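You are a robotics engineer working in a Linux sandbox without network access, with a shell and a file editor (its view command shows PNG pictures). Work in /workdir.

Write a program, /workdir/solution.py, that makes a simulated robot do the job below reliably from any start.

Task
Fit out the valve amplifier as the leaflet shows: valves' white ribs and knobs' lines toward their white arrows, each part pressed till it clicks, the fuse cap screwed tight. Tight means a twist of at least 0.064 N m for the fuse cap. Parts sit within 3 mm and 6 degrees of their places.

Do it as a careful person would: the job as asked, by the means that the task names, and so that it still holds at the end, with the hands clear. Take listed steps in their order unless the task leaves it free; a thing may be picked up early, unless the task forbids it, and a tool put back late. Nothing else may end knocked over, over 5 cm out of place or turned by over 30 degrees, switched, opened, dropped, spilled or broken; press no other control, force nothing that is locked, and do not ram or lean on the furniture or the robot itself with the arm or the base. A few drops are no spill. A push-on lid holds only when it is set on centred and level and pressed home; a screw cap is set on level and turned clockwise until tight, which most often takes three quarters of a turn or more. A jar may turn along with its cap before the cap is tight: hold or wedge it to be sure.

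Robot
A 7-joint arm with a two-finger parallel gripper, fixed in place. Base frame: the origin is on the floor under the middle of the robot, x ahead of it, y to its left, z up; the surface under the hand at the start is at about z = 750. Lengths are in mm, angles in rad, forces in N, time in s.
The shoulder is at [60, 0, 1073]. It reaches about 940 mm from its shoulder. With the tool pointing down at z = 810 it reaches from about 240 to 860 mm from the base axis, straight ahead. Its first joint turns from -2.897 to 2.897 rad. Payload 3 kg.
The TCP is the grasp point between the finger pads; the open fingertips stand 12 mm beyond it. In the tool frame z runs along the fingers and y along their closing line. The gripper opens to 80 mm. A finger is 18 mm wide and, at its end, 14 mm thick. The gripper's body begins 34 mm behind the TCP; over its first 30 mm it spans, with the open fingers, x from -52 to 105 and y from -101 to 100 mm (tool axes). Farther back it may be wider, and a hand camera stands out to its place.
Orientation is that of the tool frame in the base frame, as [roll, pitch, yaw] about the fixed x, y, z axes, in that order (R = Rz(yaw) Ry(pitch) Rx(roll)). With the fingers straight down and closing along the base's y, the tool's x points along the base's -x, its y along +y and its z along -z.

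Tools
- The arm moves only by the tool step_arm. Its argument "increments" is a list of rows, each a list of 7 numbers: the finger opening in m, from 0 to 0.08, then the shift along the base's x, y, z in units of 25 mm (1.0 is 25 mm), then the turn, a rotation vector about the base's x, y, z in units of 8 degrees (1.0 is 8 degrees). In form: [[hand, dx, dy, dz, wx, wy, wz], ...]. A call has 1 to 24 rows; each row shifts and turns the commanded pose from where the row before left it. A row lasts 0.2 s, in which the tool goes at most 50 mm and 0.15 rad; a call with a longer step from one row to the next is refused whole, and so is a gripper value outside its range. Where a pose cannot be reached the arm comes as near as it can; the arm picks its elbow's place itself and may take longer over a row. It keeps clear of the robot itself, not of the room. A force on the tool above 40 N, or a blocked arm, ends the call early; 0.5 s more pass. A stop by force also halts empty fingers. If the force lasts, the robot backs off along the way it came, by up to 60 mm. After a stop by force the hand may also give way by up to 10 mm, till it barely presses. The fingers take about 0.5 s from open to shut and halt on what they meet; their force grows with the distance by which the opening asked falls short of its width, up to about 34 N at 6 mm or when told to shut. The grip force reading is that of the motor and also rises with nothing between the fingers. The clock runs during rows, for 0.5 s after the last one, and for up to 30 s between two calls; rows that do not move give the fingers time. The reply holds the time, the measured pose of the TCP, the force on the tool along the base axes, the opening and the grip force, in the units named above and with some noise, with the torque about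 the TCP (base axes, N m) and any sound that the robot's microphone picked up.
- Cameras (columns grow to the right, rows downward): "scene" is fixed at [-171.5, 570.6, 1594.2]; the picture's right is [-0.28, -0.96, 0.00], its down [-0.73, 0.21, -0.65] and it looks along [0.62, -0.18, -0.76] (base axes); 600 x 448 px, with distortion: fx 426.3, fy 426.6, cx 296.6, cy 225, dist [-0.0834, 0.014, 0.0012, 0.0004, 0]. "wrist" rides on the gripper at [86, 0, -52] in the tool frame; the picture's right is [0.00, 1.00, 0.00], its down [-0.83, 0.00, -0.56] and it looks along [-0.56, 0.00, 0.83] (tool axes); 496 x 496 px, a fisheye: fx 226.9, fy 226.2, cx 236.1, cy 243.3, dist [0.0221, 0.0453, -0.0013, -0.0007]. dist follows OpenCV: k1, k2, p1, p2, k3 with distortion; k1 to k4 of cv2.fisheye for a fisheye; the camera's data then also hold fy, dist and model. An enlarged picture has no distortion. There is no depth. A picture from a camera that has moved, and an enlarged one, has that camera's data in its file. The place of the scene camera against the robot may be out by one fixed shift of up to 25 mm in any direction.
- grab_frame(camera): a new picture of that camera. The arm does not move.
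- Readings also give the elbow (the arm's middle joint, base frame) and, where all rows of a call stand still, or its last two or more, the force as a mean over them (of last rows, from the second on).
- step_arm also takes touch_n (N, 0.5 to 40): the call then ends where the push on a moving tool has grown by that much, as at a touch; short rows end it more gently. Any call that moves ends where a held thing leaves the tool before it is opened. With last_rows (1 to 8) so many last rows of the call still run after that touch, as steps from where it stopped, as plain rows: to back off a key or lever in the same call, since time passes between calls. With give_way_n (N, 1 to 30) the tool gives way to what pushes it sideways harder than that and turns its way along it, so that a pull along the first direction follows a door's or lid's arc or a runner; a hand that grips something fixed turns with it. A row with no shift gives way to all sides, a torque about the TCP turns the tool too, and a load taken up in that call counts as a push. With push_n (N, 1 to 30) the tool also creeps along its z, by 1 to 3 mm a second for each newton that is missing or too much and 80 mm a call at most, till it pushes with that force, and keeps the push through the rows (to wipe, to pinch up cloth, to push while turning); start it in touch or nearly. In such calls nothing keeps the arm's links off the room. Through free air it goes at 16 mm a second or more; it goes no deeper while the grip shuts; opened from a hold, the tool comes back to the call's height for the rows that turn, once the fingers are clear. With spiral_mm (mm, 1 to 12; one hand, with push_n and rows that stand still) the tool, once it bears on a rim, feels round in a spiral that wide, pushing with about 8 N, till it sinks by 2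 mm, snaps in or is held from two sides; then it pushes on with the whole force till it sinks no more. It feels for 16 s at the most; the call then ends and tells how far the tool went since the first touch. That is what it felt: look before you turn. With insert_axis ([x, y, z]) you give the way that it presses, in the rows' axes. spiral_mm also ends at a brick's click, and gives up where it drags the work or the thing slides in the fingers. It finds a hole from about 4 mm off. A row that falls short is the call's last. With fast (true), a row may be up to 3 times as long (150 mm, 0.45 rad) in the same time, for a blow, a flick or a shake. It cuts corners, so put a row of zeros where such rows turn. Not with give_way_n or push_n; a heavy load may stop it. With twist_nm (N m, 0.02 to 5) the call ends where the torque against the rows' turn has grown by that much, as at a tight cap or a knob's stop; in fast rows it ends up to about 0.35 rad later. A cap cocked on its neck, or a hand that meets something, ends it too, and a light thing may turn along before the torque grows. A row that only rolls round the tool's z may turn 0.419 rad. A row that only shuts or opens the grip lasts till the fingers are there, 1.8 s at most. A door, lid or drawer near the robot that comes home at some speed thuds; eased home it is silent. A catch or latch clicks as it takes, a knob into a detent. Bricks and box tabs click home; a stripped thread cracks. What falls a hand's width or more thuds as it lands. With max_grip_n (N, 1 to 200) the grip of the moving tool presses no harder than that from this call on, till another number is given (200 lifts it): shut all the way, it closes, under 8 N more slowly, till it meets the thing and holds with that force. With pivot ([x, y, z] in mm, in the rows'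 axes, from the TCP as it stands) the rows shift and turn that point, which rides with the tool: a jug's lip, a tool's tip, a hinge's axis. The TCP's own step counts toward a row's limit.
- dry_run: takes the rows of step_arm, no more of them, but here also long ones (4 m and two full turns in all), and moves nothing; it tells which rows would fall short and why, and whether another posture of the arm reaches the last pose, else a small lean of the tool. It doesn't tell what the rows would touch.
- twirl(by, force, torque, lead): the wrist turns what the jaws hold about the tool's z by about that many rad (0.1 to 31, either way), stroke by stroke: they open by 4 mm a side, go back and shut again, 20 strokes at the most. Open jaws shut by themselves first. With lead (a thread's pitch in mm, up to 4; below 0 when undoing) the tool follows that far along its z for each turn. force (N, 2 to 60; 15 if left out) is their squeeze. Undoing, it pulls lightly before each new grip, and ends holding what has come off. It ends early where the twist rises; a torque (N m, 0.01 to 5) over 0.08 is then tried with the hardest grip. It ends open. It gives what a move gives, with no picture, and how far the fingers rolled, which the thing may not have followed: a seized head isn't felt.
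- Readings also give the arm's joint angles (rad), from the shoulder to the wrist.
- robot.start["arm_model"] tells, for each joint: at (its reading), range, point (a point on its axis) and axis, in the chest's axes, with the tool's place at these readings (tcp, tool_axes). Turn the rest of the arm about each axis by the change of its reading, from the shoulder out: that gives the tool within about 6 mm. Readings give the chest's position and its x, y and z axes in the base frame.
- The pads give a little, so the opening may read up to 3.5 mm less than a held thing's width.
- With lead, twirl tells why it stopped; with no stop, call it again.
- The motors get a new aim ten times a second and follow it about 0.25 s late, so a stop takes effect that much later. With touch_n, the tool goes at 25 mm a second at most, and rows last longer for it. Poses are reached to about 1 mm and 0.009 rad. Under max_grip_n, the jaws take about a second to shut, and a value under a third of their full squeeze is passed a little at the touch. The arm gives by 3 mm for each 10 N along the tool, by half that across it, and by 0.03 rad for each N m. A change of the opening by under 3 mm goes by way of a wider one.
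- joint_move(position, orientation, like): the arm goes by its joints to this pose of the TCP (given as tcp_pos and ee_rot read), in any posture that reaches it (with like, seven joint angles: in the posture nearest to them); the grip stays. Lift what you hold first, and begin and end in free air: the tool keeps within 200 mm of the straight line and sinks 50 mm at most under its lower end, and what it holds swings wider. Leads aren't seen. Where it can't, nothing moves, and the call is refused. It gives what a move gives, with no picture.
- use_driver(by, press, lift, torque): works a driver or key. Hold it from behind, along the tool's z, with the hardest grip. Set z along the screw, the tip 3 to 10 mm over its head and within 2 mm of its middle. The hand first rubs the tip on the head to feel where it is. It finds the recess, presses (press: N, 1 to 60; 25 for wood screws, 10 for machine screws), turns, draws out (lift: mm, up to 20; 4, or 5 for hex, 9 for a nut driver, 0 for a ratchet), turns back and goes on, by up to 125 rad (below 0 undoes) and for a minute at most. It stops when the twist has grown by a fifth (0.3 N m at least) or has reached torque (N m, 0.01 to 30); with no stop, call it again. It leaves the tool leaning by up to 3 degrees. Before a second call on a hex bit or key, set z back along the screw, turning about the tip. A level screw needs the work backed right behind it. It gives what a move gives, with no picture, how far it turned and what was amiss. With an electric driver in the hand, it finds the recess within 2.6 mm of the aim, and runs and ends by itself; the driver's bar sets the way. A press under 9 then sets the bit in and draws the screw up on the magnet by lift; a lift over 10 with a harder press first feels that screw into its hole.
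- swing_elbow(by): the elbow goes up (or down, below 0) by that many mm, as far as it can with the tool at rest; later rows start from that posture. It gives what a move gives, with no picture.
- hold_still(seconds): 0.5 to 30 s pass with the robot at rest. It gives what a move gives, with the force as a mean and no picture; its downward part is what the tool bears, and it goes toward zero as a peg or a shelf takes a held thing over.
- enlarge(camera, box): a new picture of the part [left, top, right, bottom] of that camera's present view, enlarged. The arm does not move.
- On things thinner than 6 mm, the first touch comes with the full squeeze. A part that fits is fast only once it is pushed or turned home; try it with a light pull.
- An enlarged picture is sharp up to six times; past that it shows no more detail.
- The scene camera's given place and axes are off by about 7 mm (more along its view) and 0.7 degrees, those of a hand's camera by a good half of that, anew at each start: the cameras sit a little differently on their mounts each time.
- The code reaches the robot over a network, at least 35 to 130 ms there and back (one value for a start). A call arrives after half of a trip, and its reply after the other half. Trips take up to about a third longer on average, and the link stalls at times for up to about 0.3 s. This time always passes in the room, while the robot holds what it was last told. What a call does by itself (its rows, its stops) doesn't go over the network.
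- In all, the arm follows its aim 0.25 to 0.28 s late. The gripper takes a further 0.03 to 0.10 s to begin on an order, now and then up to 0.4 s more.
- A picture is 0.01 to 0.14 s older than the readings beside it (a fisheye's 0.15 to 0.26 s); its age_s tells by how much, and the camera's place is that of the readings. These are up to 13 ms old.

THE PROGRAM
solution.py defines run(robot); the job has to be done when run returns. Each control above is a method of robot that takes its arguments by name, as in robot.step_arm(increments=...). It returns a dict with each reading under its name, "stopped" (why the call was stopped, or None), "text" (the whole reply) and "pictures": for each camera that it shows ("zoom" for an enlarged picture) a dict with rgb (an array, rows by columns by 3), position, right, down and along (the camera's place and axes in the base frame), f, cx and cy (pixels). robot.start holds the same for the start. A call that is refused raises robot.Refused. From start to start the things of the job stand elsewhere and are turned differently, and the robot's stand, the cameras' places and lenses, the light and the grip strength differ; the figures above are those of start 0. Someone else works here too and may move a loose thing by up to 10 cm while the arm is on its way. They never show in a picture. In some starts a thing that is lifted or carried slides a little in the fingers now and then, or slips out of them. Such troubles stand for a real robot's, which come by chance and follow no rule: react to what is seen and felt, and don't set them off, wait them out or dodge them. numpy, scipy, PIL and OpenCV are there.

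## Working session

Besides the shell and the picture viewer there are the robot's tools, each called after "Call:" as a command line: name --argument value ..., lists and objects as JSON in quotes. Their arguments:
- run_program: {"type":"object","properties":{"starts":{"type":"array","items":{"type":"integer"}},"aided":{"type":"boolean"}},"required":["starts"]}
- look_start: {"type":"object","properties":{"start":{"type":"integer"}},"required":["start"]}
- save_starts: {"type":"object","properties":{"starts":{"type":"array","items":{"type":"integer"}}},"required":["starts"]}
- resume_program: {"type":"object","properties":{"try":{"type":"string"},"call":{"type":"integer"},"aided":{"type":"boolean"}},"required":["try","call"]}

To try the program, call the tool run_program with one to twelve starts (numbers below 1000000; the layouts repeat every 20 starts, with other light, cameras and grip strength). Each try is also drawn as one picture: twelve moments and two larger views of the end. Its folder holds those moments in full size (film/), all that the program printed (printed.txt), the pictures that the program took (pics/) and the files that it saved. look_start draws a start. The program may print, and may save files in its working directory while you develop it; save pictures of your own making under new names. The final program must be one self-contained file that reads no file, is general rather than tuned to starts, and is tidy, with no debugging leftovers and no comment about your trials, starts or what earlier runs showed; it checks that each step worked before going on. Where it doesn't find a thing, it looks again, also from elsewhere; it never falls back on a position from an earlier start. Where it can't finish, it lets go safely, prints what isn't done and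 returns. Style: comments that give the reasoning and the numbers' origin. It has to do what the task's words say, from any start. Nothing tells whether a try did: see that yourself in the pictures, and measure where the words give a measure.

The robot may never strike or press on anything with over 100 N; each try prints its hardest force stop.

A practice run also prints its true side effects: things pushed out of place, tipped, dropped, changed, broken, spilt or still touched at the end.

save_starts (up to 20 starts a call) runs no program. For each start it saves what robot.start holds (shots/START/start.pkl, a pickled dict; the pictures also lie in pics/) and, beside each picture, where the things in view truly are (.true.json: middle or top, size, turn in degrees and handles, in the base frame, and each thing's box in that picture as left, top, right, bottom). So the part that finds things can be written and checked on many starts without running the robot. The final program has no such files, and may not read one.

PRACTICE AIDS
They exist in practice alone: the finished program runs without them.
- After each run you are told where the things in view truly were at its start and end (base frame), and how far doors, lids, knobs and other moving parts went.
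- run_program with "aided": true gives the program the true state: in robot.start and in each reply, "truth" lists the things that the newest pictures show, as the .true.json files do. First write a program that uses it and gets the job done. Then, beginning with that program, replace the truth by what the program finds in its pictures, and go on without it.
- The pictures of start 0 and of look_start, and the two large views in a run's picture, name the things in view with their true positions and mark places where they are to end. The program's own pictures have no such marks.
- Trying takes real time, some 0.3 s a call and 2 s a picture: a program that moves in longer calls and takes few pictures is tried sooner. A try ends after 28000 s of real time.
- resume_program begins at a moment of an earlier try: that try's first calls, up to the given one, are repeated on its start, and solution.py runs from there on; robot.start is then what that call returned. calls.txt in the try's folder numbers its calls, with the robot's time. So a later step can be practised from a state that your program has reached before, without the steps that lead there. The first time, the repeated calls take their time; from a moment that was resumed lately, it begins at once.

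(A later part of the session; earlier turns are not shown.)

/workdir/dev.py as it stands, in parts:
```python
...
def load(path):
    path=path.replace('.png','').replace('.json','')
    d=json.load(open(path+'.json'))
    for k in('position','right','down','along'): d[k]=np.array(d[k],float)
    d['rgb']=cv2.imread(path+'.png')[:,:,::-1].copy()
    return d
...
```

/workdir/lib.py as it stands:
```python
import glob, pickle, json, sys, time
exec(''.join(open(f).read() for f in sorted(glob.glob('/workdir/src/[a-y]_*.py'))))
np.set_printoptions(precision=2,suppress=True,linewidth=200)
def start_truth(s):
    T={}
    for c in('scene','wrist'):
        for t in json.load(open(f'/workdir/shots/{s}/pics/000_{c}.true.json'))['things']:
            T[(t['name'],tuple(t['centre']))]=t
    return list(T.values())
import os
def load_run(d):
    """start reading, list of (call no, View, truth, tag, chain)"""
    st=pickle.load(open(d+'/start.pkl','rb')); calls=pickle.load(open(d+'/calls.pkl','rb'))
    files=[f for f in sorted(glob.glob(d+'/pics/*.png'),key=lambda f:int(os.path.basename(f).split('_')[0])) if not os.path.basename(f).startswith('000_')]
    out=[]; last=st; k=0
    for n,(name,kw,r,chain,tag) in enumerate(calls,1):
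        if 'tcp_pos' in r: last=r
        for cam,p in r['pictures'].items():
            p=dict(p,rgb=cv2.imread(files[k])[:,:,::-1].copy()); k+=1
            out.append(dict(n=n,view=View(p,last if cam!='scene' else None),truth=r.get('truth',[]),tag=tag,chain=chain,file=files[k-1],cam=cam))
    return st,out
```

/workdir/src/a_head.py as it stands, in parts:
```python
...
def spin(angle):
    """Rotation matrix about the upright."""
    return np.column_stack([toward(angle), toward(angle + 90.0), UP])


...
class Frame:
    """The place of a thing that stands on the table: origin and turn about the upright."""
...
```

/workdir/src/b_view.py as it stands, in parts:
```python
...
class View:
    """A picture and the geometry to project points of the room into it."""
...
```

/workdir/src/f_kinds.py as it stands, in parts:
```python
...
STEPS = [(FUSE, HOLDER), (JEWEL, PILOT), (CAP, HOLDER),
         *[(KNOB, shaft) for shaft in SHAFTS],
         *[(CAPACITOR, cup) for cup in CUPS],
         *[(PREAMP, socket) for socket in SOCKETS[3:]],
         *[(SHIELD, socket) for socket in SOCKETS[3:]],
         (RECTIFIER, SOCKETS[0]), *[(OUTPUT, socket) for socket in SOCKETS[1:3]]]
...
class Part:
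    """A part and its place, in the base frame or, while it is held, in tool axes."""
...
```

Call:
run_program --starts '[60,61,62,63,64,65,66,68,69,70,71,75]' --aided true

```text
start 60: the program ran to its end; ended at 526 s after 463 calls; force stops 0; side effects: none; picture: runs/022_start60/film.png
truly, at the start (base frame, mm): amplifier chassis middle [601.0, 415.0, 805.0], turned -45.0 degrees; fuse middle [313.0, 465.0, 772.0], turned -43.0 degrees; rectifier valve middle [793.0, 176.0, 807.0], turned -6.0 degrees; output valve middle [738.0, 209.0, 801.0], turned -51.0 degrees; output valve middle [847.0, 142.0, 801.0], turned 4.0 degrees; preamp valve middle [759.0, 121.0, 790.0], turned -61.0 degrees; preamp valve middle [726.0, 67.0, 790.0], turned -16.0 degrees; valve shield middle [705.0, 155.0, 809.0], turned -31.0 degrees; capacitor middle [671.0, 101.0, 798.0], turned -31.0 degrees; valve shield middle [814.0, 88.0, 809.0], turned -31.0 degrees; capacitor middle [781.0, 34.0, 798.0], turned -31.0 degrees; pointer knob middle [256.0, 588.0, 766.0], turned -13.0 degrees; pointer knob middle [288.0, 558.0, 766.0], turned -68.0 degrees; pointer knob middle [320.0, 527.0, 766.0], turned -33.0 degrees; pointer knob middle [352.0, 497.0, 766.0], turned -88.0 degrees; lamp jewel middle [230.0, 544.0, 766.0], turned -43.0 degrees
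truly, at the end (base frame, mm): amplifier chassis middle [601.0, 415.0, 805.0], turned -45.0 degrees; rectifier valve middle [507.0, 503.0, 857.0], turned -46.0 degrees; output valve middle [552.0, 457.0, 851.0], turned -46.0 degrees; output valve middle [597.0, 412.0, 851.0], turned -46.0 degrees; valve shield middle [643.0, 367.0, 843.0], turned -32.0 degrees; capacitor middle [615.0, 478.0, 833.0], turned -72.0 degrees; valve shield middle [688.0, 322.0, 843.0], turned -72.0 degrees; capacitor middle [663.0, 430.0, 833.0], turned -32.0 degrees; pointer knob middle [572.0, 358.0, 817.0], turned -45.0 degrees; pointer knob middle [533.0, 396.0, 817.0], turned -45.0 degrees; pointer knob middle [610.0, 320.0, 817.0], turned -43.0 degrees; pointer knob middle [648.0, 282.0, 817.0], turned -46.0 degrees; lamp jewel middle [495.0, 435.0, 818.0], turned -24.0 degrees; fuse cap middle [461.0, 469.0, 830.0], turned -31.0 degrees; headphone lead middle [635.0, 659.0, 760.0]; headphones middle [855.0, 601.0, 783.0], turned -45.0 degrees

start 61: the program ran to its end; ended at 572 s after 476 calls; force stops 0; side effects: none; picture: runs/022_start61/film.png
truly, at the start (base frame, mm): amplifier chassis middle [612.0, 398.0, 805.0], turned -46.0 degrees; rectifier valve middle [814.0, 168.0, 807.0], turned -1.0 degrees; output valve middle [756.0, 196.0, 801.0], turned -46.0 degrees; output valve middle [871.0, 139.0, 801.0], turned 9.0 degrees; preamp valve middle [785.0, 110.0, 790.0], turned -56.0 degrees; preamp valve middle [757.0, 53.0, 790.0], turned -11.0 degrees; valve shield middle [728.0, 139.0, 809.0], turned -26.0 degrees; capacitor middle [700.0, 82.0, 798.0], turned -26.0 degrees; valve shield middle [843.0, 82.0, 809.0], turned -26.0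 degrees; capacitor middle [814.0, 25.0, 798.0], turned -26.0 degrees; pointer knob middle [282.0, 544.0, 766.0], turned -15.0 degrees; pointer knob middle [313.0, 513.0, 766.0], turned -70.0 degrees; pointer knob middle [344.0, 482.0, 766.0], turned -35.0 degrees; pointer knob middle [376.0, 451.0, 766.0], turned -90.0 degrees; lamp jewel middle [254.0, 500.0, 766.0], turned -45.0 degrees; fuse cap middle [295.0, 460.0, 767.0], turned -45.0 degrees
truly, at the end (base frame, mm): amplifier chassis middle [612.0, 398.0, 805.0], turned -46.0 degrees; rectifier valve middle [520.0, 487.0, 857.0], turned -46.0 degrees; output valve middle [564.0, 441.0, 851.0], turned -47.0 degrees; output valve middle [608.0, 394.0, 851.0], turned -46.0 degrees; valve shield middle [653.0, 349.0, 843.0], turned -27.0 degrees; capacitor middle [627.0, 460.0, 833.0], turned -67.0 degrees; valve shield middle [698.0, 303.0, 843.0], turned -56.0 degrees; capacitor middle [675.0, 411.0, 833.0], turned -26.0 degrees; pointer knob middle [582.0, 341.0, 817.0], turned -44.0 degrees; pointer knob middle [619.0, 302.0, 817.0], turned -46.0 degrees; pointer knob middle [656.0, 263.0, 817.0], turned -47.0 degrees; pointer knob middle [544.0, 380.0, 817.0], turned -46.0 degrees; lamp jewel middle [507.0, 419.0, 818.0], turned -16.0 degrees; fuse cap middle [473.0, 453.0, 830.0], turned -33.0 degrees; headphone lead middle [635.0, 658.0, 760.0]; tumbler middle [891.0, 396.0, 796.0], turned -45.0 degrees
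pointer knob moved

start 62: the program ran to its end; ended at 556 s after 456 calls; force stops 0; side effects: none; picture: runs/022_start62/film.png
truly, at the start (base frame, mm): amplifier chassis middle [562.0, 360.0, 805.0], turned -56.0 degrees; fuse middle [302.0, 444.0, 772.0], turned -53.0 degrees; rectifier valve middle [851.0, 136.0, 807.0], turned -47.0 degrees; output valve middle [830.0, 197.0, 801.0], turned -92.0 degrees; output valve middle [870.0, 75.0, 801.0], turned -37.0 degrees; preamp valve middle [789.0, 117.0, 790.0], turned -102.0 degrees; preamp valve middle [728.0, 97.0, 790.0], turned -57.0 degrees; valve shield middle [770.0, 178.0, 809.0], turned -72.0 degrees; capacitor middle [709.0, 158.0, 798.0], turned -72.0 degrees; valve shield middle [809.0, 56.0, 809.0], turned -72.0 degrees; capacitor middle [748.0, 36.0, 798.0], turned -72.0 degrees; pointer knob middle [267.0, 575.0, 766.0], turned -23.0 degrees; pointer knob middle [293.0, 540.0, 766.0], turned -78.0 degrees; pointer knob middle [319.0, 505.0, 766.0], turned -43.0 degrees; pointer knob middle [346.0, 469.0, 766.0], turned -98.0 degrees; lamp jewel middle [233.0, 537.0, 766.0], turned -53.0 degrees
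truly, at the end (base frame, mm): amplifier chassis middle [562.0, 360.0, 805.0], turned -56.0 degrees; rectifier valve middle [486.0, 464.0, 857.0], turned -56.0 degrees; output valve middle [522.0, 410.0, 851.0], turned -56.0 degrees; output valve middle [558.0, 357.0, 851.0], turned -56.0 degrees; valve shield middle [594.0, 305.0, 843.0], turned -72.0 degrees; capacitor middle [626.0, 362.0, 833.0], turned -78.0 degrees; valve shield middle [630.0, 252.0, 843.0], turned -43.0 degrees; capacitor middle [587.0, 418.0, 833.0], turned -112.0 degrees; pointer knob middle [492.0, 354.0, 817.0], turned -57.0 degrees; pointer knob middle [553.0, 265.0, 817.0], turned -56.0 degrees; pointer knob middle [522.0, 309.0, 817.0], turned -57.0 degrees; pointer knob middle [583.0, 220.0, 817.0], turned -56.0 degrees; lamp jewel middle [462.0, 398.0, 818.0], turned -74.0 degrees; fuse cap middle [435.0, 438.0, 830.0], turned -36.0 degrees; headphone lead middle [635.0, 659.0, 760.0]; knob board middle [285.0, 507.0, 759.0], turned -54.0 degrees

start 63: the program ran to its end; ended at 560 s after 479 calls; force stops 0; side effects: none; picture: runs/022_start63/film.png
truly, at the start (base frame, mm): amplifier chassis middle [578.0, 385.0, 805.0], turned -47.0 degrees; rectifier valve middle [799.0, 146.0, 807.0], turned -29.0 degrees; output valve middle [761.0, 197.0, 801.0], turned -74.0 degrees; output valve middle [837.0, 94.0, 801.0], turned -19.0 degrees; preamp valve middle [747.0, 108.0, 790.0], turned -84.0 degrees; preamp valve middle [696.0, 70.0, 790.0], turned -39.0 degrees; valve shield middle [710.0, 160.0, 809.0], turned -54.0 degrees; capacitor middle [658.0, 122.0, 798.0], turned -54.0 degrees; valve shield middle [786.0, 57.0, 809.0], turned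 -54.0 degrees; capacitor middle [734.0, 19.0, 798.0], turned -54.0 degrees; pointer knob middle [232.0, 597.0, 766.0], turned -9.0 degrees; pointer knob middle [266.0, 570.0, 766.0], turned -64.0 degrees; pointer knob middle [301.0, 542.0, 766.0], turned -29.0 degrees; pointer knob middle [335.0, 514.0, 766.0], turned -84.0 degrees; lamp jewel middle [209.0, 551.0, 766.0], turned -39.0 degrees; fuse cap middle [254.0, 516.0, 767.0], turned -39.0 degrees
truly, at the end (base frame, mm): amplifier chassis middle [578.0, 385.0, 805.0], turned -47.0 degrees; rectifier valve middle [487.0, 476.0, 857.0], turned -47.0 degrees; output valve middle [530.0, 429.0, 851.0], turned -46.0 degrees; output valve middle [574.0, 382.0, 851.0], turned -47.0 degrees; preamp valve middle [618.0, 335.0, 841.0], turned -47.0 degrees; valve shield middle [618.0, 336.0, 843.0], turned -53.0 degrees; capacitor middle [594.0, 447.0, 833.0], turned -94.0 degrees; valve shield middle [662.0, 289.0, 843.0], turned -83.0 degrees; capacitor middle [641.0, 397.0, 833.0], turned -54.0 degrees; pointer knob middle [547.0, 329.0, 817.0], turned -47.0 degrees; pointer knob middle [510.0, 368.0, 817.0], turned -48.0 degrees; pointer knob middle [620.0, 250.0, 817.0], turned -47.0 degrees; pointer knob middle [583.0, 290.0, 817.0], turned -48.0 degrees; lamp jewel middle [473.0, 408.0, 818.0], turned -61.0 degrees; fuse cap middle [440.0, 443.0, 830.0], turned -119.0 degrees; headphone lead middle [635.0, 659.0, 760.0]

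start 64: the program ran to its end; ended at 582 s after 486 calls; force stops 0; side effects: none; picture: runs/022_start64/film.png
truly, at the start (base frame, mm): amplifier chassis middle [571.0, 372.0, 805.0], turned -45.0 degrees; fuse middle [282.0, 453.0, 772.0], turned -42.0 degrees; rectifier valve middle [827.0, 174.0, 807.0], turned -25.0 degrees; output valve middle [786.0, 223.0, 801.0], turned -70.0 degrees; output valve middle [868.0, 124.0, 801.0], turned -15.0 degrees; preamp valve middle [777.0, 133.0, 790.0], turned -80.0 degrees; preamp valve middle [728.0, 91.0, 790.0], turned -35.0 degrees; valve shield middle [737.0, 182.0, 809.0], turned -50.0 degrees; capacitor middle [688.0, 141.0, 798.0], turned -50.0 degrees; valve shield middle [819.0, 84.0, 809.0], turned -50.0 degrees; capacitor middle [770.0, 43.0, 798.0], turned -50.0 degrees; pointer knob middle [222.0, 575.0, 766.0], turned -12.0 degrees; pointer knob middle [254.0, 545.0, 766.0], turned -67.0 degrees; pointer knob middle [287.0, 516.0, 766.0], turned -32.0 degrees; pointer knob middle [320.0, 487.0, 766.0], turned -87.0 degrees; lamp jewel middle [196.0, 530.0, 766.0], turned -42.0 degrees
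truly, at the end (base frame, mm): amplifier chassis middle [571.0, 372.0, 805.0], turned -44.0 degrees; rectifier valve middle [477.0, 459.0, 857.0], turned -45.0 degrees; output valve middle [522.0, 413.0, 851.0], turned -44.0 degrees; output valve middle [568.0, 369.0, 851.0], turned -45.0 degrees; valve shield middle [659.0, 279.0, 843.0], turned -75.0 degrees; capacitor middle [585.0, 434.0, 833.0], turned -81.0 degrees; valve shield middle [614.0, 324.0, 843.0], turned -50.0 degrees; capacitor middle [633.0, 387.0, 833.0], turned -57.0 degrees; pointer knob middle [542.0, 314.0, 817.0], turned -44.0 degrees; pointer knob middle [581.0, 276.0, 817.0], turned -45.0 degrees; pointer knob middle [619.0, 239.0, 817.0], turned -45.0 degrees; pointer knob middle [504.0, 352.0, 817.0], turned -45.0 degrees; lamp jewel middle [465.0, 390.0, 818.0], turned -62.0 degrees; fuse cap middle [431.0, 424.0, 830.0], turned -29.0 degrees; headphone lead middle [635.0, 658.0, 760.0]; tumbler middle [891.0, 396.0, 796.0], turned -45.0 degrees
capacitor empty

start 65: the program ran to its end; ended at 52 s after 38 calls; force stops 1, the hardest at 40 N; side effects: amp fuse is still touched; picture: runs/022_start65/film.png
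truly, at the start (base frame, mm): amplifier chassis middle [565.0, 376.0, 805.0], turned -40.0 degrees; fuse middle [307.0, 449.0, 772.0], turned -46.0 degrees; rectifier valve middle [772.0, 175.0, 807.0], turned -21.0 degrees; output valve middle [728.0, 221.0, 801.0], turned -66.0 degrees; output valve middle [816.0, 128.0, 801.0], turned -11.0 degrees; preamp valve middle [725.0, 131.0, 790.0], turned -76.0 degrees; preamp valve middle [679.0, 87.0, 790.0], turned -31.0 degrees; valve shield middle [682.0, 178.0, 809.0], turned -46.0 degrees; capacitor middle [636.0, 133.0, 798.0], turned -46.0 degrees; valve shield middle [770.0, 85.0, 809.0], turned -46.0 degrees; capacitor middle [724.0, 41.0, 798.0], turned -46.0 degrees; pointer knob middle [255.0, 575.0, 766.0], turned -16.0 degrees; pointer knob middle [286.0, 543.0, 766.0], turned -71.0 degrees; pointer knob middle [316.0, 511.0, 766.0], turned -36.0 degrees; pointer knob middle [347.0, 480.0, 766.0], turned -91.0 degrees; lamp jewel middle [227.0, 532.0, 766.0], turned -46.0 degrees
truly, at the end (base frame, mm): amplifier chassis middle [565.0, 376.0, 805.0], turned -40.0 degrees; fuse middle [422.0, 418.0, 821.0], turned -51.0 degrees; rectifier valve middle [772.0, 175.0, 807.0], turned -21.0 degrees; output valve middle [728.0, 221.0, 801.0], turned -66.0 degrees; output valve middle [816.0, 128.0, 801.0], turned -11.0 degrees; preamp valve middle [725.0, 131.0, 790.0], turned -76.0 degrees; preamp valve middle [679.0, 87.0, 790.0], turned -31.0 degrees; valve shield middle [682.0, 178.0, 809.0], turned -46.0 degrees; capacitor middle [636.0, 133.0, 798.0], turned -46.0 degrees; valve shield middle [770.0, 85.0, 809.0], turned -46.0 degrees; capacitor middle [724.0, 41.0, 798.0], turned -46.0 degrees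; pointer knob middle [255.0, 575.0, 766.0], turned -16.0 degrees; pointer knob middle [286.0, 543.0, 766.0], turned -71.0 degrees; pointer knob middle [316.0, 511.0, 766.0], turned -36.0 degrees; pointer knob middle [347.0, 480.0, 766.0], turned -91.0 degrees; lamp jewel middle [227.0, 532.0, 766.0], turned -46.0 degrees
fuse a move was stopped: stopped in row 3: the force on the tool

start 66: the program ran to its end; ended at 510 s after 452 calls; force stops 0; side effects: none; picture: runs/022_start66/film.png
truly, at the start (base frame, mm): amplifier chassis middle [561.0, 345.0, 805.0], turned -43.0 degrees; rectifier valve middle [791.0, 166.0, 807.0], turned -22.0 degrees; output valve middle [747.0, 213.0, 801.0], turned -67.0 degrees; output valve middle [835.0, 118.0, 801.0], turned -12.0 degrees; preamp valve middle [744.0, 123.0, 790.0], turned -77.0 degrees; preamp valve middle [697.0, 79.0, 790.0], turned -32.0 degrees; valve shield middle [701.0, 170.0, 809.0], turned -47.0 degrees; capacitor middle [654.0, 126.0, 798.0], turned -47.0 degrees; valve shield middle [788.0, 76.0, 809.0], turned -47.0 degrees; capacitor middle [741.0, 32.0, 798.0], turned -47.0 degrees; pointer knob middle [249.0, 556.0, 766.0], turned -15.0 degrees; pointer knob middle [281.0, 525.0, 766.0], turned -70.0 degrees; pointer knob middle [312.0, 494.0, 766.0], turned -35.0 degrees; pointer knob middle [343.0, 463.0, 766.0], turned -90.0 degrees; lamp jewel middle [222.0, 513.0, 766.0], turned -45.0 degrees; fuse cap middle [263.0, 473.0, 767.0], turned -45.0 degrees
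truly, at the end (base frame, mm): amplifier chassis middle [561.0, 345.0, 805.0], turned -43.0 degrees; rectifier valve middle [465.0, 430.0, 857.0], turned -43.0 degrees; output valve middle [558.0, 342.0, 851.0], turned -43.0 degrees; output valve middle [511.0, 386.0, 851.0], turned -43.0 degrees; preamp valve middle [652.0, 255.0, 841.0], turned -44.0 degrees; preamp valve middle [605.0, 298.0, 841.0], turned -43.0 degrees; valve shield middle [652.0, 255.0, 843.0], turned -89.0 degrees; capacitor middle [573.0, 408.0, 833.0], turned -8.0 degrees; valve shield middle [605.0, 299.0, 843.0], turned -44.0 degrees; capacitor middle [623.0, 362.0, 833.0], turned -48.0 degrees; pointer knob middle [495.0, 324.0, 817.0], turned -43.0 degrees; pointer knob middle [534.0, 287.0, 817.0], turned -44.0 degrees; pointer knob middle [574.0, 250.0, 817.0], turned -44.0 degrees; pointer knob middle [613.0, 213.0, 817.0], turned -43.0 degrees; lamp jewel middle [455.0, 361.0, 818.0], turned -42.0 degrees; fuse cap middle [420.0, 394.0, 830.0], turned -27.0 degrees

start 68: the program ran to its end; ended at 474 s after 403 calls; force stops 0; side effects: amp shield1 is still touched; picture: runs/022_start68/film.png
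truly, at the start (base frame, mm): amplifier chassis middle [563.0, 384.0, 805.0], turned -44.0 degrees; fuse middle [293.0, 477.0, 772.0], turned -35.0 degrees; rectifier valve middle [794.0, 175.0, 807.0], turned -32.0 degrees; output valve middle [759.0, 229.0, 801.0], turned -77.0 degrees; output valve middle [828.0, 121.0, 801.0], turned -22.0 degrees; preamp valve middle [739.0, 141.0, 790.0], turned -87.0 degrees; preamp valve middle [686.0, 106.0, 790.0], turned -42.0 degrees; valve shield middle [706.0, 195.0, 809.0], turned -57.0 degrees; capacitor middle [652.0, 160.0, 798.0], turned -57.0 degrees; valve shield middle [775.0, 87.0, 809.0], turned -57.0 degrees; capacitor middle [721.0, 52.0, 798.0], turned -57.0 degrees; pointer knob middle [219.0, 590.0, 766.0], turned -5.0 degrees; pointer knob middle [255.0, 565.0, 766.0], turned -60.0 degrees; pointer knob middle [291.0, 539.0, 766.0], turned -25.0 degrees; pointer knob middle [327.0, 514.0, 766.0], turned -80.0 degrees; lamp jewel middle [199.0, 543.0, 766.0], turned -35.0 degrees
truly, at the end (base frame, mm): amplifier chassis middle [562.0, 383.0, 805.0], turned -44.0 degrees; rectifier valve middle [794.0, 175.0, 807.0], turned -32.0 degrees; output valve middle [759.0, 229.0, 801.0], turned -77.0 degrees; output valve middle [828.0, 121.0, 801.0], turned -22.0 degrees; preamp valve middle [651.0, 291.0, 841.0], turned -45.0 degrees; preamp valve middle [605.0, 335.0, 841.0], turned -45.0 degrees; valve shield middle [706.0, 195.0, 809.0], turned -57.0 degrees; capacitor middle [575.0, 446.0, 833.0], turned -97.0 degrees; valve shield middle [608.0, 335.0, 849.0], turned -55.0 degrees; capacitor middle [625.0, 399.0, 833.0], turned 4.0 degrees; pointer knob middle [495.0, 363.0, 817.0], turned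 -45.0 degrees; pointer knob middle [573.0, 288.0, 817.0], turned -44.0 degrees; pointer knob middle [612.0, 250.0, 817.0], turned -45.0 degrees; pointer knob middle [534.0, 325.0, 817.0], turned -45.0 degrees; lamp jewel middle [456.0, 400.0, 818.0], turned -56.0 degrees; fuse cap middle [422.0, 434.0, 830.0], turned -19.0 degrees
capacitor moved
valve shield no click

start 69: the program ran to its end; ended at 501 s after 443 calls; force stops 0; side effects: none; picture: runs/022_start69/film.png
truly, at the start (base frame, mm): amplifier chassis middle [554.0, 362.0, 805.0], turned -51.0 degrees; fuse middle [310.0, 456.0, 772.0], turned -40.0 degrees; rectifier valve middle [804.0, 158.0, 807.0], turned -20.0 degrees; output valve middle [758.0, 203.0, 801.0], turned -65.0 degrees; output valve middle [849.0, 113.0, 801.0], turned -10.0 degrees; preamp valve middle [758.0, 113.0, 790.0], turned -75.0 degrees; preamp valve middle [714.0, 67.0, 790.0], turned -30.0 degrees; valve shield middle [714.0, 158.0, 809.0], turned -45.0 degrees; capacitor middle [668.0, 113.0, 798.0], turned -45.0 degrees; valve shield middle [804.0, 68.0, 809.0], turned -45.0 degrees; capacitor middle [759.0, 23.0, 798.0], turned -45.0 degrees; pointer knob middle [246.0, 576.0, 766.0], turned -10.0 degrees; pointer knob middle [280.0, 547.0, 766.0], turned -65.0 degrees; pointer knob middle [313.0, 519.0, 766.0], turned -30.0 degrees; pointer knob middle [347.0, 490.0, 766.0], turned -85.0 degrees; lamp jewel middle [222.0, 531.0, 766.0], turned -40.0 degrees
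truly, at the end (base frame, mm): amplifier chassis middle [554.0, 362.0, 805.0], turned -51.0 degrees; rectifier valve middle [471.0, 459.0, 857.0], turned -51.0 degrees; output valve middle [510.0, 408.0, 851.0], turned -51.0 degrees; output valve middle [551.0, 359.0, 851.0], turned -51.0 degrees; preamp valve middle [591.0, 309.0, 841.0], turned -51.0 degrees; valve shield middle [592.0, 309.0, 843.0], turned -45.0 degrees; capacitor middle [575.0, 422.0, 833.0], turned -85.0 degrees; valve shield middle [632.0, 260.0, 843.0], turned -85.0 degrees; capacitor middle [618.0, 369.0, 833.0], turned -44.0 degrees; pointer knob middle [486.0, 350.0, 817.0], turned -52.0 degrees; pointer knob middle [520.0, 308.0, 817.0], turned -52.0 degrees; pointer knob middle [554.0, 266.0, 817.0], turned -51.0 degrees; pointer knob middle [588.0, 224.0, 817.0], turned -51.0 degrees; lamp jewel middle [452.0, 392.0, 818.0], turned -61.0 degrees; fuse cap middle [421.0, 429.0, 830.0], turned -29.0 degrees; headphone lead middle [635.0, 659.0, 760.0]

start 70: the program ran to its end; ended at 546 s after 465 calls; force stops 0; side effects: none; picture: runs/022_start70/film.png
truly, at the start (base frame, mm): amplifier chassis middle [592.0, 414.0, 805.0], turned -45.0 degrees; fuse middle [280.0, 448.0, 772.0], turned -49.0 degrees; rectifier valve middle [772.0, 176.0, 807.0], turned -2.0 degrees; output valve middle [715.0, 205.0, 801.0], turned -47.0 degrees; output valve middle [829.0, 146.0, 801.0], turned 8.0 degrees; preamp valve middle [742.0, 119.0, 790.0], turned -57.0 degrees; preamp valve middle [714.0, 62.0, 790.0], turned -12.0 degrees; valve shield middle [686.0, 148.0, 809.0], turned -27.0 degrees; capacitor middle [657.0, 91.0, 798.0], turned -27.0 degrees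; valve shield middle [800.0, 90.0, 809.0], turned -27.0 degrees; capacitor middle [771.0, 33.0, 798.0], turned -27.0 degrees; pointer knob middle [235.0, 576.0, 766.0], turned -19.0 degrees; pointer knob middle [264.0, 543.0, 766.0], turned -74.0 degrees; pointer knob middle [293.0, 510.0, 766.0], turned -39.0 degrees; pointer knob middle [322.0, 476.0, 766.0], turned -94.0 degrees; lamp jewel middle [205.0, 535.0, 766.0], turned -49.0 degrees
truly, at the end (base frame, mm): amplifier chassis middle [592.0, 415.0, 805.0], turned -45.0 degrees; rectifier valve middle [499.0, 503.0, 857.0], turned -46.0 degrees; output valve middle [544.0, 457.0, 851.0], turned -46.0 degrees; output valve middle [589.0, 411.0, 851.0], turned -46.0 degrees; preamp valve middle [679.0, 321.0, 841.0], turned -46.0 degrees; preamp valve middle [634.0, 366.0, 841.0], turned -46.0 degrees; valve shield middle [634.0, 366.0, 843.0], turned -27.0 degrees; capacitor middle [606.0, 477.0, 832.0], turned -67.0 degrees; valve shield middle [679.0, 321.0, 843.0], turned 3.0 degrees; capacitor middle [654.0, 429.0, 833.0], turned -28.0 degrees; pointer knob middle [563.0, 357.0, 817.0], turned -46.0 degrees; pointer knob middle [601.0, 319.0, 817.0], turned -46.0 degrees; pointer knob middle [639.0, 281.0, 817.0], turned -46.0 degrees; pointer knob middle [525.0, 396.0, 817.0], turned -46.0 degrees; lamp jewel middle [487.0, 434.0, 818.0], turned -42.0 degrees; fuse cap middle [453.0, 468.0, 830.0], turned -31.0 degrees
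truly, parts that move: top c key turns from 0 (shut) to 3 (open) degrees: -0 at the start, -0 to -0 on the way, -0 at the end
lamp jewel moved

start 71: the program ran to its end; ended at 52 s after 40 calls; force stops 1, the hardest at 40 N; side effects: amp fuse is still touched; picture: runs/022_start71/film.png
truly, at the start (base frame, mm): amplifier chassis middle [575.0, 386.0, 805.0], turned -49.0 degrees; fuse middle [318.0, 428.0, 772.0], turned -46.0 degrees; rectifier valve middle [787.0, 170.0, 807.0], turned -18.0 degrees; output valve middle [740.0, 213.0, 801.0], turned -63.0 degrees; output valve middle [834.0, 126.0, 801.0], turned -8.0 degrees; preamp valve middle [744.0, 123.0, 790.0], turned -73.0 degrees; preamp valve middle [700.0, 75.0, 790.0], turned -28.0 degrees; valve shield middle [697.0, 166.0, 809.0], turned -43.0 degrees; capacitor middle [654.0, 119.0, 798.0], turned -43.0 degrees; valve shield middle [791.0, 80.0, 809.0], turned -43.0 degrees; capacitor middle [748.0, 33.0, 798.0], turned -43.0 degrees; pointer knob middle [266.0, 554.0, 766.0], turned -16.0 degrees; pointer knob middle [297.0, 522.0, 766.0], turned -71.0 degrees; pointer knob middle [327.0, 490.0, 766.0], turned -36.0 degrees; pointer knob middle [358.0, 459.0, 766.0], turned -91.0 degrees; lamp jewel middle [238.0, 511.0, 766.0], turned -46.0 degrees
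truly, at the end (base frame, mm): amplifier chassis middle [575.0, 386.0, 805.0], turned -49.0 degrees; fuse middle [440.0, 448.0, 820.0], turned -46.0 degrees; rectifier valve middle [787.0, 170.0, 807.0], turned -18.0 degrees; output valve middle [740.0, 213.0, 801.0], turned -63.0 degrees; output valve middle [834.0, 126.0, 801.0], turned -8.0 degrees; preamp valve middle [744.0, 123.0, 790.0], turned -73.0 degrees; preamp valve middle [700.0, 75.0, 790.0], turned -28.0 degrees; valve shield middle [697.0, 166.0, 809.0], turned -43.0 degrees; capacitor middle [654.0, 119.0, 798.0], turned -43.0 degrees; valve shield middle [791.0, 80.0, 809.0], turned -43.0 degrees; capacitor middle [748.0, 33.0, 798.0], turned -43.0 degrees; pointer knob middle [266.0, 554.0, 766.0], turned -16.0 degrees; pointer knob middle [297.0, 522.0, 766.0], turned -71.0 degrees; pointer knob middle [327.0, 491.0, 766.0], turned -36.0 degrees; pointer knob middle [358.0, 459.0, 766.0], turned -91.0 degrees; lamp jewel middle [238.0, 512.0, 766.0], turned -46.0 degrees
fuse a move was stopped: stopped in row 4: the force on the tool

start 75: the program ran to its end; ended at 51 s after 37 calls; force stops 1, the hardest at 40 N; side effects: amp chassis is still touched; amp fuse is still touched; picture: runs/022_start75/film.png
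truly, at the start (base frame, mm): amplifier chassis middle [567.0, 359.0, 805.0], turned -39.0 degrees; fuse middle [324.0, 422.0, 772.0], turned -48.0 degrees; rectifier valve middle [844.0, 154.0, 807.0], turned -34.0 degrees; output valve middle [811.0, 209.0, 801.0], turned -79.0 degrees; output valve middle [877.0, 98.0, 801.0], turned -24.0 degrees; preamp valve middle [789.0, 121.0, 790.0], turned -89.0 degrees; preamp valve middle [734.0, 87.0, 790.0], turned -44.0 degrees; valve shield middle [756.0, 176.0, 809.0], turned -59.0 degrees; capacitor middle [702.0, 143.0, 798.0], turned -59.0 degrees; valve shield middle [822.0, 66.0, 809.0], turned -59.0 degrees; capacitor middle [768.0, 33.0, 798.0], turned -59.0 degrees; pointer knob middle [278.0, 549.0, 766.0], turned -18.0 degrees; pointer knob middle [307.0, 516.0, 766.0], turned -73.0 degrees; pointer knob middle [336.0, 483.0, 766.0], turned -38.0 degrees; pointer knob middle [365.0, 450.0, 766.0], turned -93.0 degrees; lamp jewel middle [247.0, 508.0, 766.0], turned -48.0 degrees
truly, at the end (base frame, mm): amplifier chassis middle [567.0, 359.0, 805.0], turned -39.0 degrees; fuse middle [422.0, 397.0, 821.0], turned -50.0 degrees; output valve middle [811.0, 209.0, 801.0], turned -79.0 degrees; preamp valve middle [734.0, 87.0, 790.0], turned -44.0 degrees; capacitor middle [702.0, 143.0, 798.0], turned -59.0 degrees; valve shield middle [822.0, 66.0, 809.0], turned -59.0 degrees; capacitor middle [768.0, 33.0, 798.0], turned -59.0 degrees; pointer knob middle [278.0, 549.0, 766.0], turned -18.0 degrees; pointer knob middle [307.0, 516.0, 766.0], turned -73.0 degrees; pointer knob middle [336.0, 483.0, 766.0], turned -38.0 degrees; pointer knob middle [365.0, 450.0, 766.0], turned -93.0 degrees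; lamp jewel middle [248.0, 508.0, 766.0], turned -48.0 degrees; fuse cap middle [285.0, 465.0, 767.0], turned -48.0 degrees; knob board middle [302.0, 482.0, 759.0], turned -48.0 degrees; leaflet middle [337.0, 705.0, 883.0], turned -45.0 degrees; headphone lead middle [635.0, 659.0, 760.0]
fuse a move was stopped: stopped in row 3: the force on the tool
```

```bash
cd /workdir; for s in 60 61 62 63 64 65 66 68 69 70 71 75; do echo == $s; grep -E "!!" runs/022_start$s/x.txt | grep -v "no truth" | cut -c1-330; done
```

```text
== 60
== 61
!! MOVED {'name': 'pointer knob', 'centre': [313.0, 513.0, 766.0], 'size': [24.0, 24.0, 20.0], 'yaw': -70.0, 'tilt': 0, 'foot_top_z': [756.0, 775.0]} [344.   482.   765.65]
!! TROUBLE moved
!! truth [('pointer knob', [582.0, 341.0, 817.0], 0), ('pointer knob', [313.0, 513.0, 766.0], 0), ('pointer knob', [287.0, 477.0, 766.0], 0), ('pointer knob', [544.0, 380.0, 817.0], 0)]
!! truth [('pointer knob', [582.0, 341.0, 817.0], 0), ('pointer knob', [313.0, 513.0, 766.0], 0), ('pointer knob', [287.0, 477.0, 766.0], 0), ('pointer knob', [544.0, 380.0, 817.0], 0)]
!! now [('pointer knob', array([287., 477., 756.]))]
== 62
== 63
== 64
!! EMPTY {'name': 'capacitor', 'centre': [769.0, 44.0, 798.0], 'size': [34.0, 34.0, 57.0], 'yaw': -58.0, 'tilt': 0, 'foot_top_z': [770.0, 827.0]}
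!! TROUBLE empty
!! truth [('capacitor', [585.0, 434.0, 833.0], 1), ('capacitor', [769.0, 44.0, 798.0], 0)]
!! truth [('capacitor', [585.0, 434.0, 833.0], 1), ('capacitor', [769.0, 44.0, 798.0], 0)]
!! now [('capacitor', array([769.,  44., 770.]))]
== 65
!! TROUBLE a move was stopped: stopped in row 3: the force on the tool passed its limit at 40 N (the readings are from after the stop); the commanded pose is now the measured one
!! truth [('fuse', [422.0, 418.0, 821.0], 1)]
== 66
== 68
!! MOVED {'name': 'capacitor', 'centre': [724.0, 83.0, 798.0], 'size': [34.0, 34.0, 57.0], 'yaw': -56.0, 'tilt': 0, 'foot_top_z': [770.0, 827.0]} [721.    52.   798.35]
!! TROUBLE moved
!! truth [('capacitor', [575.0, 446.0, 833.0], 1), ('capacitor', [724.0, 83.0, 798.0], 0)]
!! truth [('capacitor', [575.0, 446.0, 833.0], 1), ('capacitor', [724.0, 83.0, 798.0], 0)]
!! now [('capacitor', array([724.,  83., 770.]))]
!! TROUBLE no click
!! truth [('valve shield', [706.0, 195.0, 809.0], 0), ('valve shield', [608.0, 335.0, 849.0], 2)]
== 69
== 70
!! MOVED {'name': 'lamp jewel', 'centre': [234.0, 527.0, 766.0], 'size': [19.0, 19.0, 20.0], 'yaw': -45.0, 'tilt': 0, 'foot_top_z': [756.0, 776.0]} [205. 535. 766.]
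!! TROUBLE moved
!! truth [('lamp jewel', [234.0, 527.0, 766.0], 0)]
!! truth [('lamp jewel', [234.0, 527.0, 766.0], 0)]
!! now [('lamp jewel', array([234., 527., 756.]))]
== 71
!! TROUBLE a move was stopped: stopped in row 4: the force on the tool passed its limit at 40 N (the readings are from after the stop); the commanded pose is now the measured one
!! truth [('fuse', [440.0, 448.0, 820.0], 1)]
== 75
!! TROUBLE a move was stopped: stopped in row 3: the force on the tool passed its limit at 40 N (the readings are from after the stop); the commanded pose is now the measured one
!! truth [('fuse', [422.0, 397.0, 821.0], 1)]
```

```bash
cd /workdir && for s in 65 71 75; do echo == $s; sed -n '/STEP fuse/,$p' runs/022_start$s/x.txt | cut -c1-210 | tail -14; done
```

```text
== 65
25 39.6 move<go<pick 4 [306.7 449.1 790.9  49.7   0.1  -0. ] F [-0.4 -0.4  0.6] o 16.6 
26 41.7 grip<pick<pick 2 [306.7 449.1 791.   49.7   0.1  -0. ] F [-0.1  0.1  0.1] o 5.4 
27 43.3 move<go<pick 5 [307.1 449.  816.3  49.7   0.1  -0. ] F [ 0.1 -0.  -0.2] o 5.4 
  hand fuse [0.18 0.09 0.3 ] tilt 0 yaw -5 
30 45.8 move<go<travel 9 [421.6 417.9 877.3  49.7   0.1  -0. ] F [ 0.5  0.2 -0.2] o 5.4 
  chassis 16 [-0.35  0.4   0.  ] -0.02 0.01
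  hand fuse [0.43 0.54 0.3 ] tilt 0 yaw -5 
34 47.3 move<go<put 3 [421.8 418.  865.5  49.7   0.1  -0. ] F [ 0.8  0.1 -0.3] o 5.4 
35 48.3 move<trim<put 2 [421.9 416.9 865.6  49.7   0.1  -0. ] F [0.1 0.  0.4] o 5.4 
36 50.3 move<put<fit 7 [421.9 417.3 845.4  49.7   0.1  -0. ] F [ 0.3 -0.2  0. ] o 5.4 
37 51.5 move<go<push 5 [421.8 417.4 840.2  49.7   0.1  -0. ] F [0.3 0.2 0.3] o 5.4 ['stops so far: 1, the hardest at 40 N', 'stopped in row 3: the force on the tool passed its limit at 40 N (the readings are fr
!! TROUBLE a move was stopped: stopped in row 3: the force on the tool passed its limit at 40 N (the readings are from after the stop); the commanded pose is now the measured one
!! truth [('fuse', [422.0, 418.0, 821.0], 1)]
real 81.38001108169556
== 71
27 41.7 move<go<pick 5 [316.5 428.6 815.1  41.1   0.1   0. ] F [ 0.  -0.4  0.2] o 5.3 
  hand fuse [-0.01 -0.04 -0.2 ] tilt 0 yaw 0 
30 44.2 move<go<travel 9 [437.2 447.4 877.8  41.1   0.1   0. ] F [ 0.2 -0.1  0.1] o 5.3 
  chassis 16 [-0.03  0.44  0.  ] -0.01 0.02
  hand fuse [-0.37 -0.09  0.5 ] tilt 0 yaw 0 
34 45.6 move<go<put 3 [438.6 448.2 865.4  41.1   0.1   0. ] F [0.4 0.3 0.7] o 5.3 
35 46.6 move<trim<put 2 [439.9 447.9 866.6  41.1   0.1   0. ] F [ 0.7 -0.2 -0.6] o 5.3 
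36 47.5 move<trim<put 2 [440.7 447.  866.4  41.1   0.1   0. ] F [0.2 0.6 0.8] o 5.3 
37 48.5 move<trim<put 2 [439.5 447.1 866.6  41.1   0.1   0. ] F [-0.2 -0.4 -0.3] o 5.3 
38 50.4 move<put<fit 7 [440.2 447.7 845.4  41.1   0.1   0. ] F [ 0.3 -0.4 -0.1] o 5.4 
39 51.6 move<go<push 5 [439.8 447.5 840.4  41.1   0.1   0. ] F [-4.6 -3.9 15.3] o 5.3 ['stops so far: 1, the hardest at 40 N', 'stopped in row 4: the force on the tool passed its limit at 40 N (the readings are
!! TROUBLE a move was stopped: stopped in row 4: the force on the tool passed its limit at 40 N (the readings are from after the stop); the commanded pose is now the measured one
!! truth [('fuse', [440.0, 448.0, 820.0], 1)]
real 78.2903082370758
== 75
22 38.4 move<go<travel 7 [322.9 421.4 815.1  50.9  -0.    0. ] F [ 0.3 -0.2 -0. ] o 16.9 
25 40.4 move<go<pick 4 [324.  421.2 791.4  50.9  -0.    0. ] F [-0.6 -0.5 -0.3] o 16.9 
26 42.3 grip<pick<pick 2 [324.  421.2 791.4  50.9  -0.    0. ] F [-0.1  0.1  0.1] o 5.6 
27 43.9 move<go<pick 5 [324.2 421.7 816.8  50.8  -0.    0. ] F [-0. -0. -0.] o 5.6 
  hand fuse [0.51 0.33 0.4 ] tilt 0 yaw -1 
30 46.5 move<go<travel 9 [423.3 396.3 878.4  50.9  -0.    0. ] F [0.4 0.1 0.1] o 5.6 
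  chassis 16 [0.01 0.11 0.  ] -0.02 0.01
  hand fuse [ 1.04  0.03 -0.  ] tilt 0 yaw -1 
34 48.2 move<go<put 3 [422.6 396.1 865.   50.8  -0.    0. ] F [ 0.9  0.8 -0.1] o 5.6 
35 50.2 move<put<fit 7 [422.2 396.4 845.   50.9  -0.    0. ] F [ 0.  -0.2  0. ] o 5.6 
36 51.4 move<go<push 5 [422.  396.8 840.4  50.9  -0.    0. ] F [ 0.2  1.3 -0.7] o 5.6 ['stops so far: 1, the hardest at 40 N', 'stopped in row 3: the force on the tool passed its limit at 40 N (the readings are
!! TROUBLE a move was stopped: stopped in row 3: the force on the tool passed its limit at 40 N (the readings are from after the stop); the commanded pose is now the measured one
!! truth [('fuse', [422.0, 397.0, 821.0], 1)]
real 82.05474996566772
```

```bash
cd /workdir && tail -22 runs/022_start68/x.txt | cut -c1-230; echo; grep -n -B8 -A3 "EMPTY" runs/022_start64/x.txt | cut -c1-260; for s in 60 61 62 63 64 66 68 69 70; do sed -n '/DONE fuse (/,/STEP lamp/p' runs/022_start$s/x.txt | grep "move<check_fitted" | head -1| cut -c1-220; done
```

```text
378 445.7 move<go<push 7 [650.3 290.5 871.   27.5   0.1   0.3] F [-10.   -0.6  15.3] o 25.7 ['heard: snap']
379 447.1 move<go<let_go 4 [650.3 290.5 871.   27.5   0.1   0.3] F [-5.5  1.5  3.9] o 25.7 
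380 449.1 grip<let_go<fit 2 [649.9 290.6 871.1  27.5   0.1   0.2] F [-0.4  0.6  0.1] o 37.1 
381 450.5 move<go<let_go 4 [651.  289.1 896.6  27.5   0.1   0.2] F [-0.4  0.2 -0.2] o 37.1 
DONE preamp valve (array([-0.73,  0.47,  1.44]), 'tilt', 0, 'yaw', -1) 'heard: snap'
STEP valve shield [64.  -4.  69.5]
384 453.7 move<go<travel 12 [757.9  69.6 947.1  45.6  -0.4   0. ] F [ 0.2 -0.2  0.2] o 37.1 
387 455.6 move<go<travel 6 [774.4  86.6 876.1  45.6  -0.4  -0.1] F [-0.1  0.2 -0.4] o 50.9 
390 458.2 move<go<pick 6 [775.5  87.1 836.4  45.6  -0.3  -0.1] F [0.6 0.  0.7] o 50.9 
391 459.3 grip<pick<pick 2 [775.5  87.1 836.3  45.6  -0.3  -0.1] F [ 0.1 -0.2 -0.1] o 39.6 
392 460.9 move<go<pick 5 [775.5  86.9 861.   45.6  -0.3  -0.1] F [-0.2  0.2 -0.5] o 39.6 
  hand valve shield [ 0.57 -0.17 -0.45] tilt 1 yaw 0 
395 464.5 move<go<travel 14 [606.7 335.9 956.4  45.6  -0.3  -0.1] F [-0.1  0.1 -0.2] o 39.6 
  chassis 8 [-0.28 -0.8   0.  ] 0.26 0.01
  hand valve shield [ 0.71 -0.02 -0.05] tilt 1 yaw 0 
399 465.9 move<go<put 3 [605.9 335.9 943.8  45.6  -0.3  -0.1] F [-0.1 -1.3  0. ] o 39.6 
400 470.4 move<put<fit 19 [606.5 335.2 877.1  45.6  -0.3  -0. ] F [-0.2 -0.5 -0.4] o 39.6 ['stopped in row 19: the force on the tool changed by as much as was asked; the commanded po']
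401 472.4 move<go<push 7 [608.6 335.2 873.   45.6   0.2  -0. ] F [-0.4 -2.8 18.5] o 39.6 
402 473.9 move<go<push 5 [609.5 336.3 868.1  45.6   0.2   0.1] F [ 1.6 -1.5 18.8] o 39.6 
!! TROUBLE no click
!! truth [('valve shield', [706.0, 195.0, 809.0], 0), ('valve shield', [608.0, 335.0, 849.0], 2)]
real 675.3370068073273

211-266 337.6 move<go<let_go 4 [586.7 432.5 882.4  15.2  -0.2  -0.1] F [-0.3 -0.   0.4] o 44.5 
212-DONE capacitor (array([ 0.39,  0.25, -0.21]), 'tilt', 1, 'yaw', -36) 'heard: snap'
213-STEP capacitor (34.0, 54.0)
214-269 341.7 move<go<travel 16 [754.7  27.7 934.8  45.3  -0.1   0.2] F [ 0.1 -0.1  0.1] o 44.5 
215-272 343.8 move<go<travel 6 [771.8  41.8 856.   45.3  -0.1   0.2] F [ 0.  -0.1  0.2] o 44.5 
216-275 346.5 move<go<pick 6 [769.4  44.1 816.5  45.3  -0.1   0.2] F [-0.3 -0.7  0.7] o 44.5 
217-276 347.7 grip<pick<pick 2 [769.5  44.  816.7  45.3  -0.1   0.2] F [-0.2 -0.2  0.4] o 33.3 
218-277 349.3 move<go<pick 5 [769.9  44.9 841.1  45.3  -0.1   0.2] F [0.1 0.2 0.3] o 0.1 
219:!! EMPTY {'name': 'capacitor', 'centre': [769.0, 44.0, 798.0], 'size': [34.0, 34.0, 57.0], 'yaw': -58.0, 'tilt': 0, 'foot_top_z': [770.0, 827.0]}
220-!! TROUBLE empty
221-!! truth [('capacitor', [585.0, 434.0, 833.0], 1), ('capacitor', [769.0, 44.0, 798.0], 0)]
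222-280 351.0 grip 2 [769.8  44.9 841.   45.3  -0.1   0.2] F [0. 0. 0.] o 45.0 
44 58.6 move<check_fitted<fit 12 [461.7 468.7 848.2  45.1   0.3  -0.2] F [-0.9  0.1  1.6] o 0.0 ['stopped in row 8: the force on the tool changed by as much as was asked; the commanded pos']
44 61.0 move<check_fitted<fit 12 [432.1 424.5 848.3  45.5   0.5  -0.2] F [-0.4 -0.7  1.9] o 0.2 ['stopped in row 9: the force on the tool changed by as much as was asked; the commanded pos']
48 61.6 move<check_fitted<fit 12 [423.3 434.  848.2  45.7  -0.1  -0. ] F [-1.1 -0.5  2.2] o 0.0 ['stopped in row 8: the force on the tool changed by as much as was asked; the commanded pos']
42 57.0 move<check_fitted<fit 12 [453.4 469.  848.3  44.7  -0.   -0. ] F [-0.6 -0.9  2.3] o 0.0 ['stopped in row 8: the force on the tool changed by as much as was asked; the commanded pos']
```

```bash
cd /workdir && cat runs/022_start6[0-46-9]/x.txt runs/022_start70/x.txt | grep -E "^  hand" | python3 -c "
import sys,re,numpy as np,collections
D=collections.defaultdict(list)
for l in sys.stdin:
    m=re.match(r'  hand (.*) \[(.*)\] tilt (\d+) yaw (-?\d+)',l); D[m[1]].append([*map(float,m[2].split()),int(m[3]),int(m[4])])
for k,v in D.items(): print(k,len(v),np.abs(v).max(0))
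"; cat runs/022_start6[0-46-9]/x.txt runs/022_start70/x.txt | grep -E "DONE (pointer|preamp|rect|output)" | grep -oE "DONE [a-z]+|'yaw', -?[0-9]+" | paste - - | sort | uniq -c; cat runs/022_*/x.txt | grep -c "first touch"; cat runs/022_*/x.txt | grep -c "pop"; for s in 60 61 62 63 64 66 68 69 70; do awk '/^STEP/{st=$2" "$3} /first touch/{printf "%s; ", st} END{print ""}' runs/022_start$s/x.txt; done; grep real runs/022_*/x.txt
```

```text
fuse 18 [0.92 0.34 0.8  1.   1.  ]
lamp jewel 18 [1.39 0.5  1.4  1.   9.  ]
fuse cap 7 [ 0.98  0.91  0.4   1.   49.  ]
pointer knob 72 [1.71 0.92 0.96 1.   2.  ]
capacitor 36 [1.24 0.8  1.35 1.   1.  ]
preamp valve 36 [1.26 1.12 0.7  1.   1.  ]
valve shield 34 [0.79 0.62 0.75 1.   1.  ]
rectifier valve 16 [0.91 0.87 0.7  1.   1.  ]
output valve 32 [0.81 1.27 1.13 1.   1.  ]
      5 DONE output	'yaw', -1
      8 DONE output	'yaw', 0
      2 DONE output	'yaw', 1
      1 DONE output	'yaw', 2
     15 DONE pointer	'yaw', -1
     16 DONE pointer	'yaw', 0
      3 DONE pointer	'yaw', 1
      2 DONE pointer	'yaw', 2
      7 DONE preamp	'yaw', -1
      9 DONE preamp	'yaw', 0
      2 DONE preamp	'yaw', 1
      2 DONE rectifier	'yaw', -1
      5 DONE rectifier	'yaw', 0
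      1 DONE rectifier	'yaw', 1
18
0
pointer knob; 

pointer knob; pointer knob; capacitor (-34.0,; output valve; 
lamp jewel; pointer knob; pointer knob; capacitor (-34.0,; capacitor (34.0,; output valve; 
pointer knob; pointer knob; 
pointer knob; output valve; 
pointer knob; capacitor (34.0,; 
pointer knob; 

runs/022_start60/x.txt:real 746.0853729248047
runs/022_start61/x.txt:real 810.7628638744354
runs/022_start62/x.txt:real 793.6471936702728
runs/022_start63/x.txt:real 829.3249781131744
runs/022_start64/x.txt:real 823.827121257782
runs/022_start65/x.txt:real 81.38001108169556
runs/022_start66/x.txt:real 728.3479197025299
runs/022_start68/x.txt:real 675.3370068073273
runs/022_start69/x.txt:real 730.8810775279999
runs/022_start70/x.txt:real 765.5684340000153
runs/022_start71/x.txt:real 78.2903082370758
runs/022_start75/x.txt:real 82.05474996566772
```

```bash
cd /workdir && cat > ds.py <<'E'
from lib import *
KINDS={k.name:k for k,_ in STEPS}
RUNS=sorted(glob.glob('/workdir/runs/02[0-2]_start*'))
def true_part(t):
    k=KINDS[t['name']]
    return Part(k,np.array([*t['centre'][:2],t['foot_top_z'][0]],float),spin(t['yaw']+(k.mark or 0.0)))
def index(d):
    """pictures of a run without pixels"""
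    st=pickle.load(open(d+'/start.pkl','rb')); calls=pickle.load(open(d+'/calls.pkl','rb'))
    files=[f for f in sorted(glob.glob(d+'/pics/*.png'),key=lambda f:int(os.path.basename(f).split('_')[0])) if not os.path.basename(f).startswith('000_')]
    out=[]; last=st; k=0; truth=[]
    for n,(name,kw,r,chain,tag) in enumerate(calls,1):
        if 'tcp_pos' in r: last={a:r[a] for a in ('tcp_pos','ee_rot','opening')}
        for cam,p in r['pictures'].items():
            if cam=='wrist': truth=r.get('truth',[])
            if k<len(files): out.append(dict(run=os.path.basename(d),n=n,p=p,last=last,truth=truth,tag=tag,what=tag.get('what'),file=files[k],cam=cam,chain=chain))
            k+=1
    return out
def all_pics(runs=None):
    if runs: return [x for d in runs for x in index(d)]
    if not os.path.exists('/workdir/idx.pkl'): pickle.dump([x for d in RUNS for x in index(d)],open('/workdir/idx.pkl','wb'))
    return pickle.load(open('/workdir/idx.pkl','rb'))
def view_of(x):
    return View(dict(x['p'],rgb=cv2.imread(x['file'])[:,:,::-1].copy()),x['last'] if x['cam']!='scene' else None,x['tag'].get('mount',np.zeros(6)))
def part_of(x):
    n,f,t=x['tag']['part']; return Part(KINDS[n],f.copy(),t.copy())
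def chassis_of(x): return Frame(*x['tag']['chassis'])
def sheet(ims,out,cols,size=None,labels=None):
    ims=[np.clip(i,0,255).astype(np.uint8) for i in ims]
    if size: ims=[cv2.resize(i,(size,size*i.shape[0]//i.shape[1]),interpolation=cv2.INTER_AREA) for i in ims]
    h=max(i.shape[0] for i in ims); w=max(i.shape[1] for i in ims); rows=-(-len(ims)//cols)
    M=np.zeros((rows*h,cols*w,3),np.uint8)
    for k,i in enumerate(ims):
        i=np.ascontiguousarray(i if i.ndim==3 else np.dstack([i]*3))
        if labels: cv2.putText(i,str(labels[k]),(3,12),0,0.42,(0,255,0),1)
        M[k//cols*h:k//cols*h+i.shape[0],k%cols*w:k%cols*w+i.shape[1]]=i
    cv2.imwrite(out,M[:,:,::-1])
E
python3 - <<'E'
from ds import *
P=all_pics(); import collections
print(collections.Counter((x['what'],x['cam']) for x in P))
ims=[];L=[]
for what,run,k in (('pre','022_start61',0),('hand','022_start63',1),('done','022_start70',0)):
    for name in KINDS:
        xs=[x for x in P if x['run']==run and x['what']==what and x['tag']['part'][0]==name and x['cam']=='zoom']
        ims.append(view_of(xs[k]).rgb); L.append(what+' '+name)
sheet(ims,'/tmp/m.png',9,215,L)
E
```

```text
Counter({('hand_wide', 'wrist'): 415, ('hand', 'zoom'): 414, ('pre_wide', 'wrist'): 213, ('pre', 'zoom'): 213, ('seat', 'zoom'): 207, ('done_wide', 'wrist'): 203, ('done', 'zoom'): 203, ('loc_wide', 'wrist'): 147, ('loc', 'zoom'): 147, (None, 'zoom'): 85, ('tray_wide', 'wrist'): 22, ('tray', 'zoom'): 22, ('board_wide', 'wrist'): 22, ('board', 'zoom'): 22, (None, 'wrist'): 17, ('trouble', 'wrist'): 12, ('trouble', 'scene'): 4})
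```

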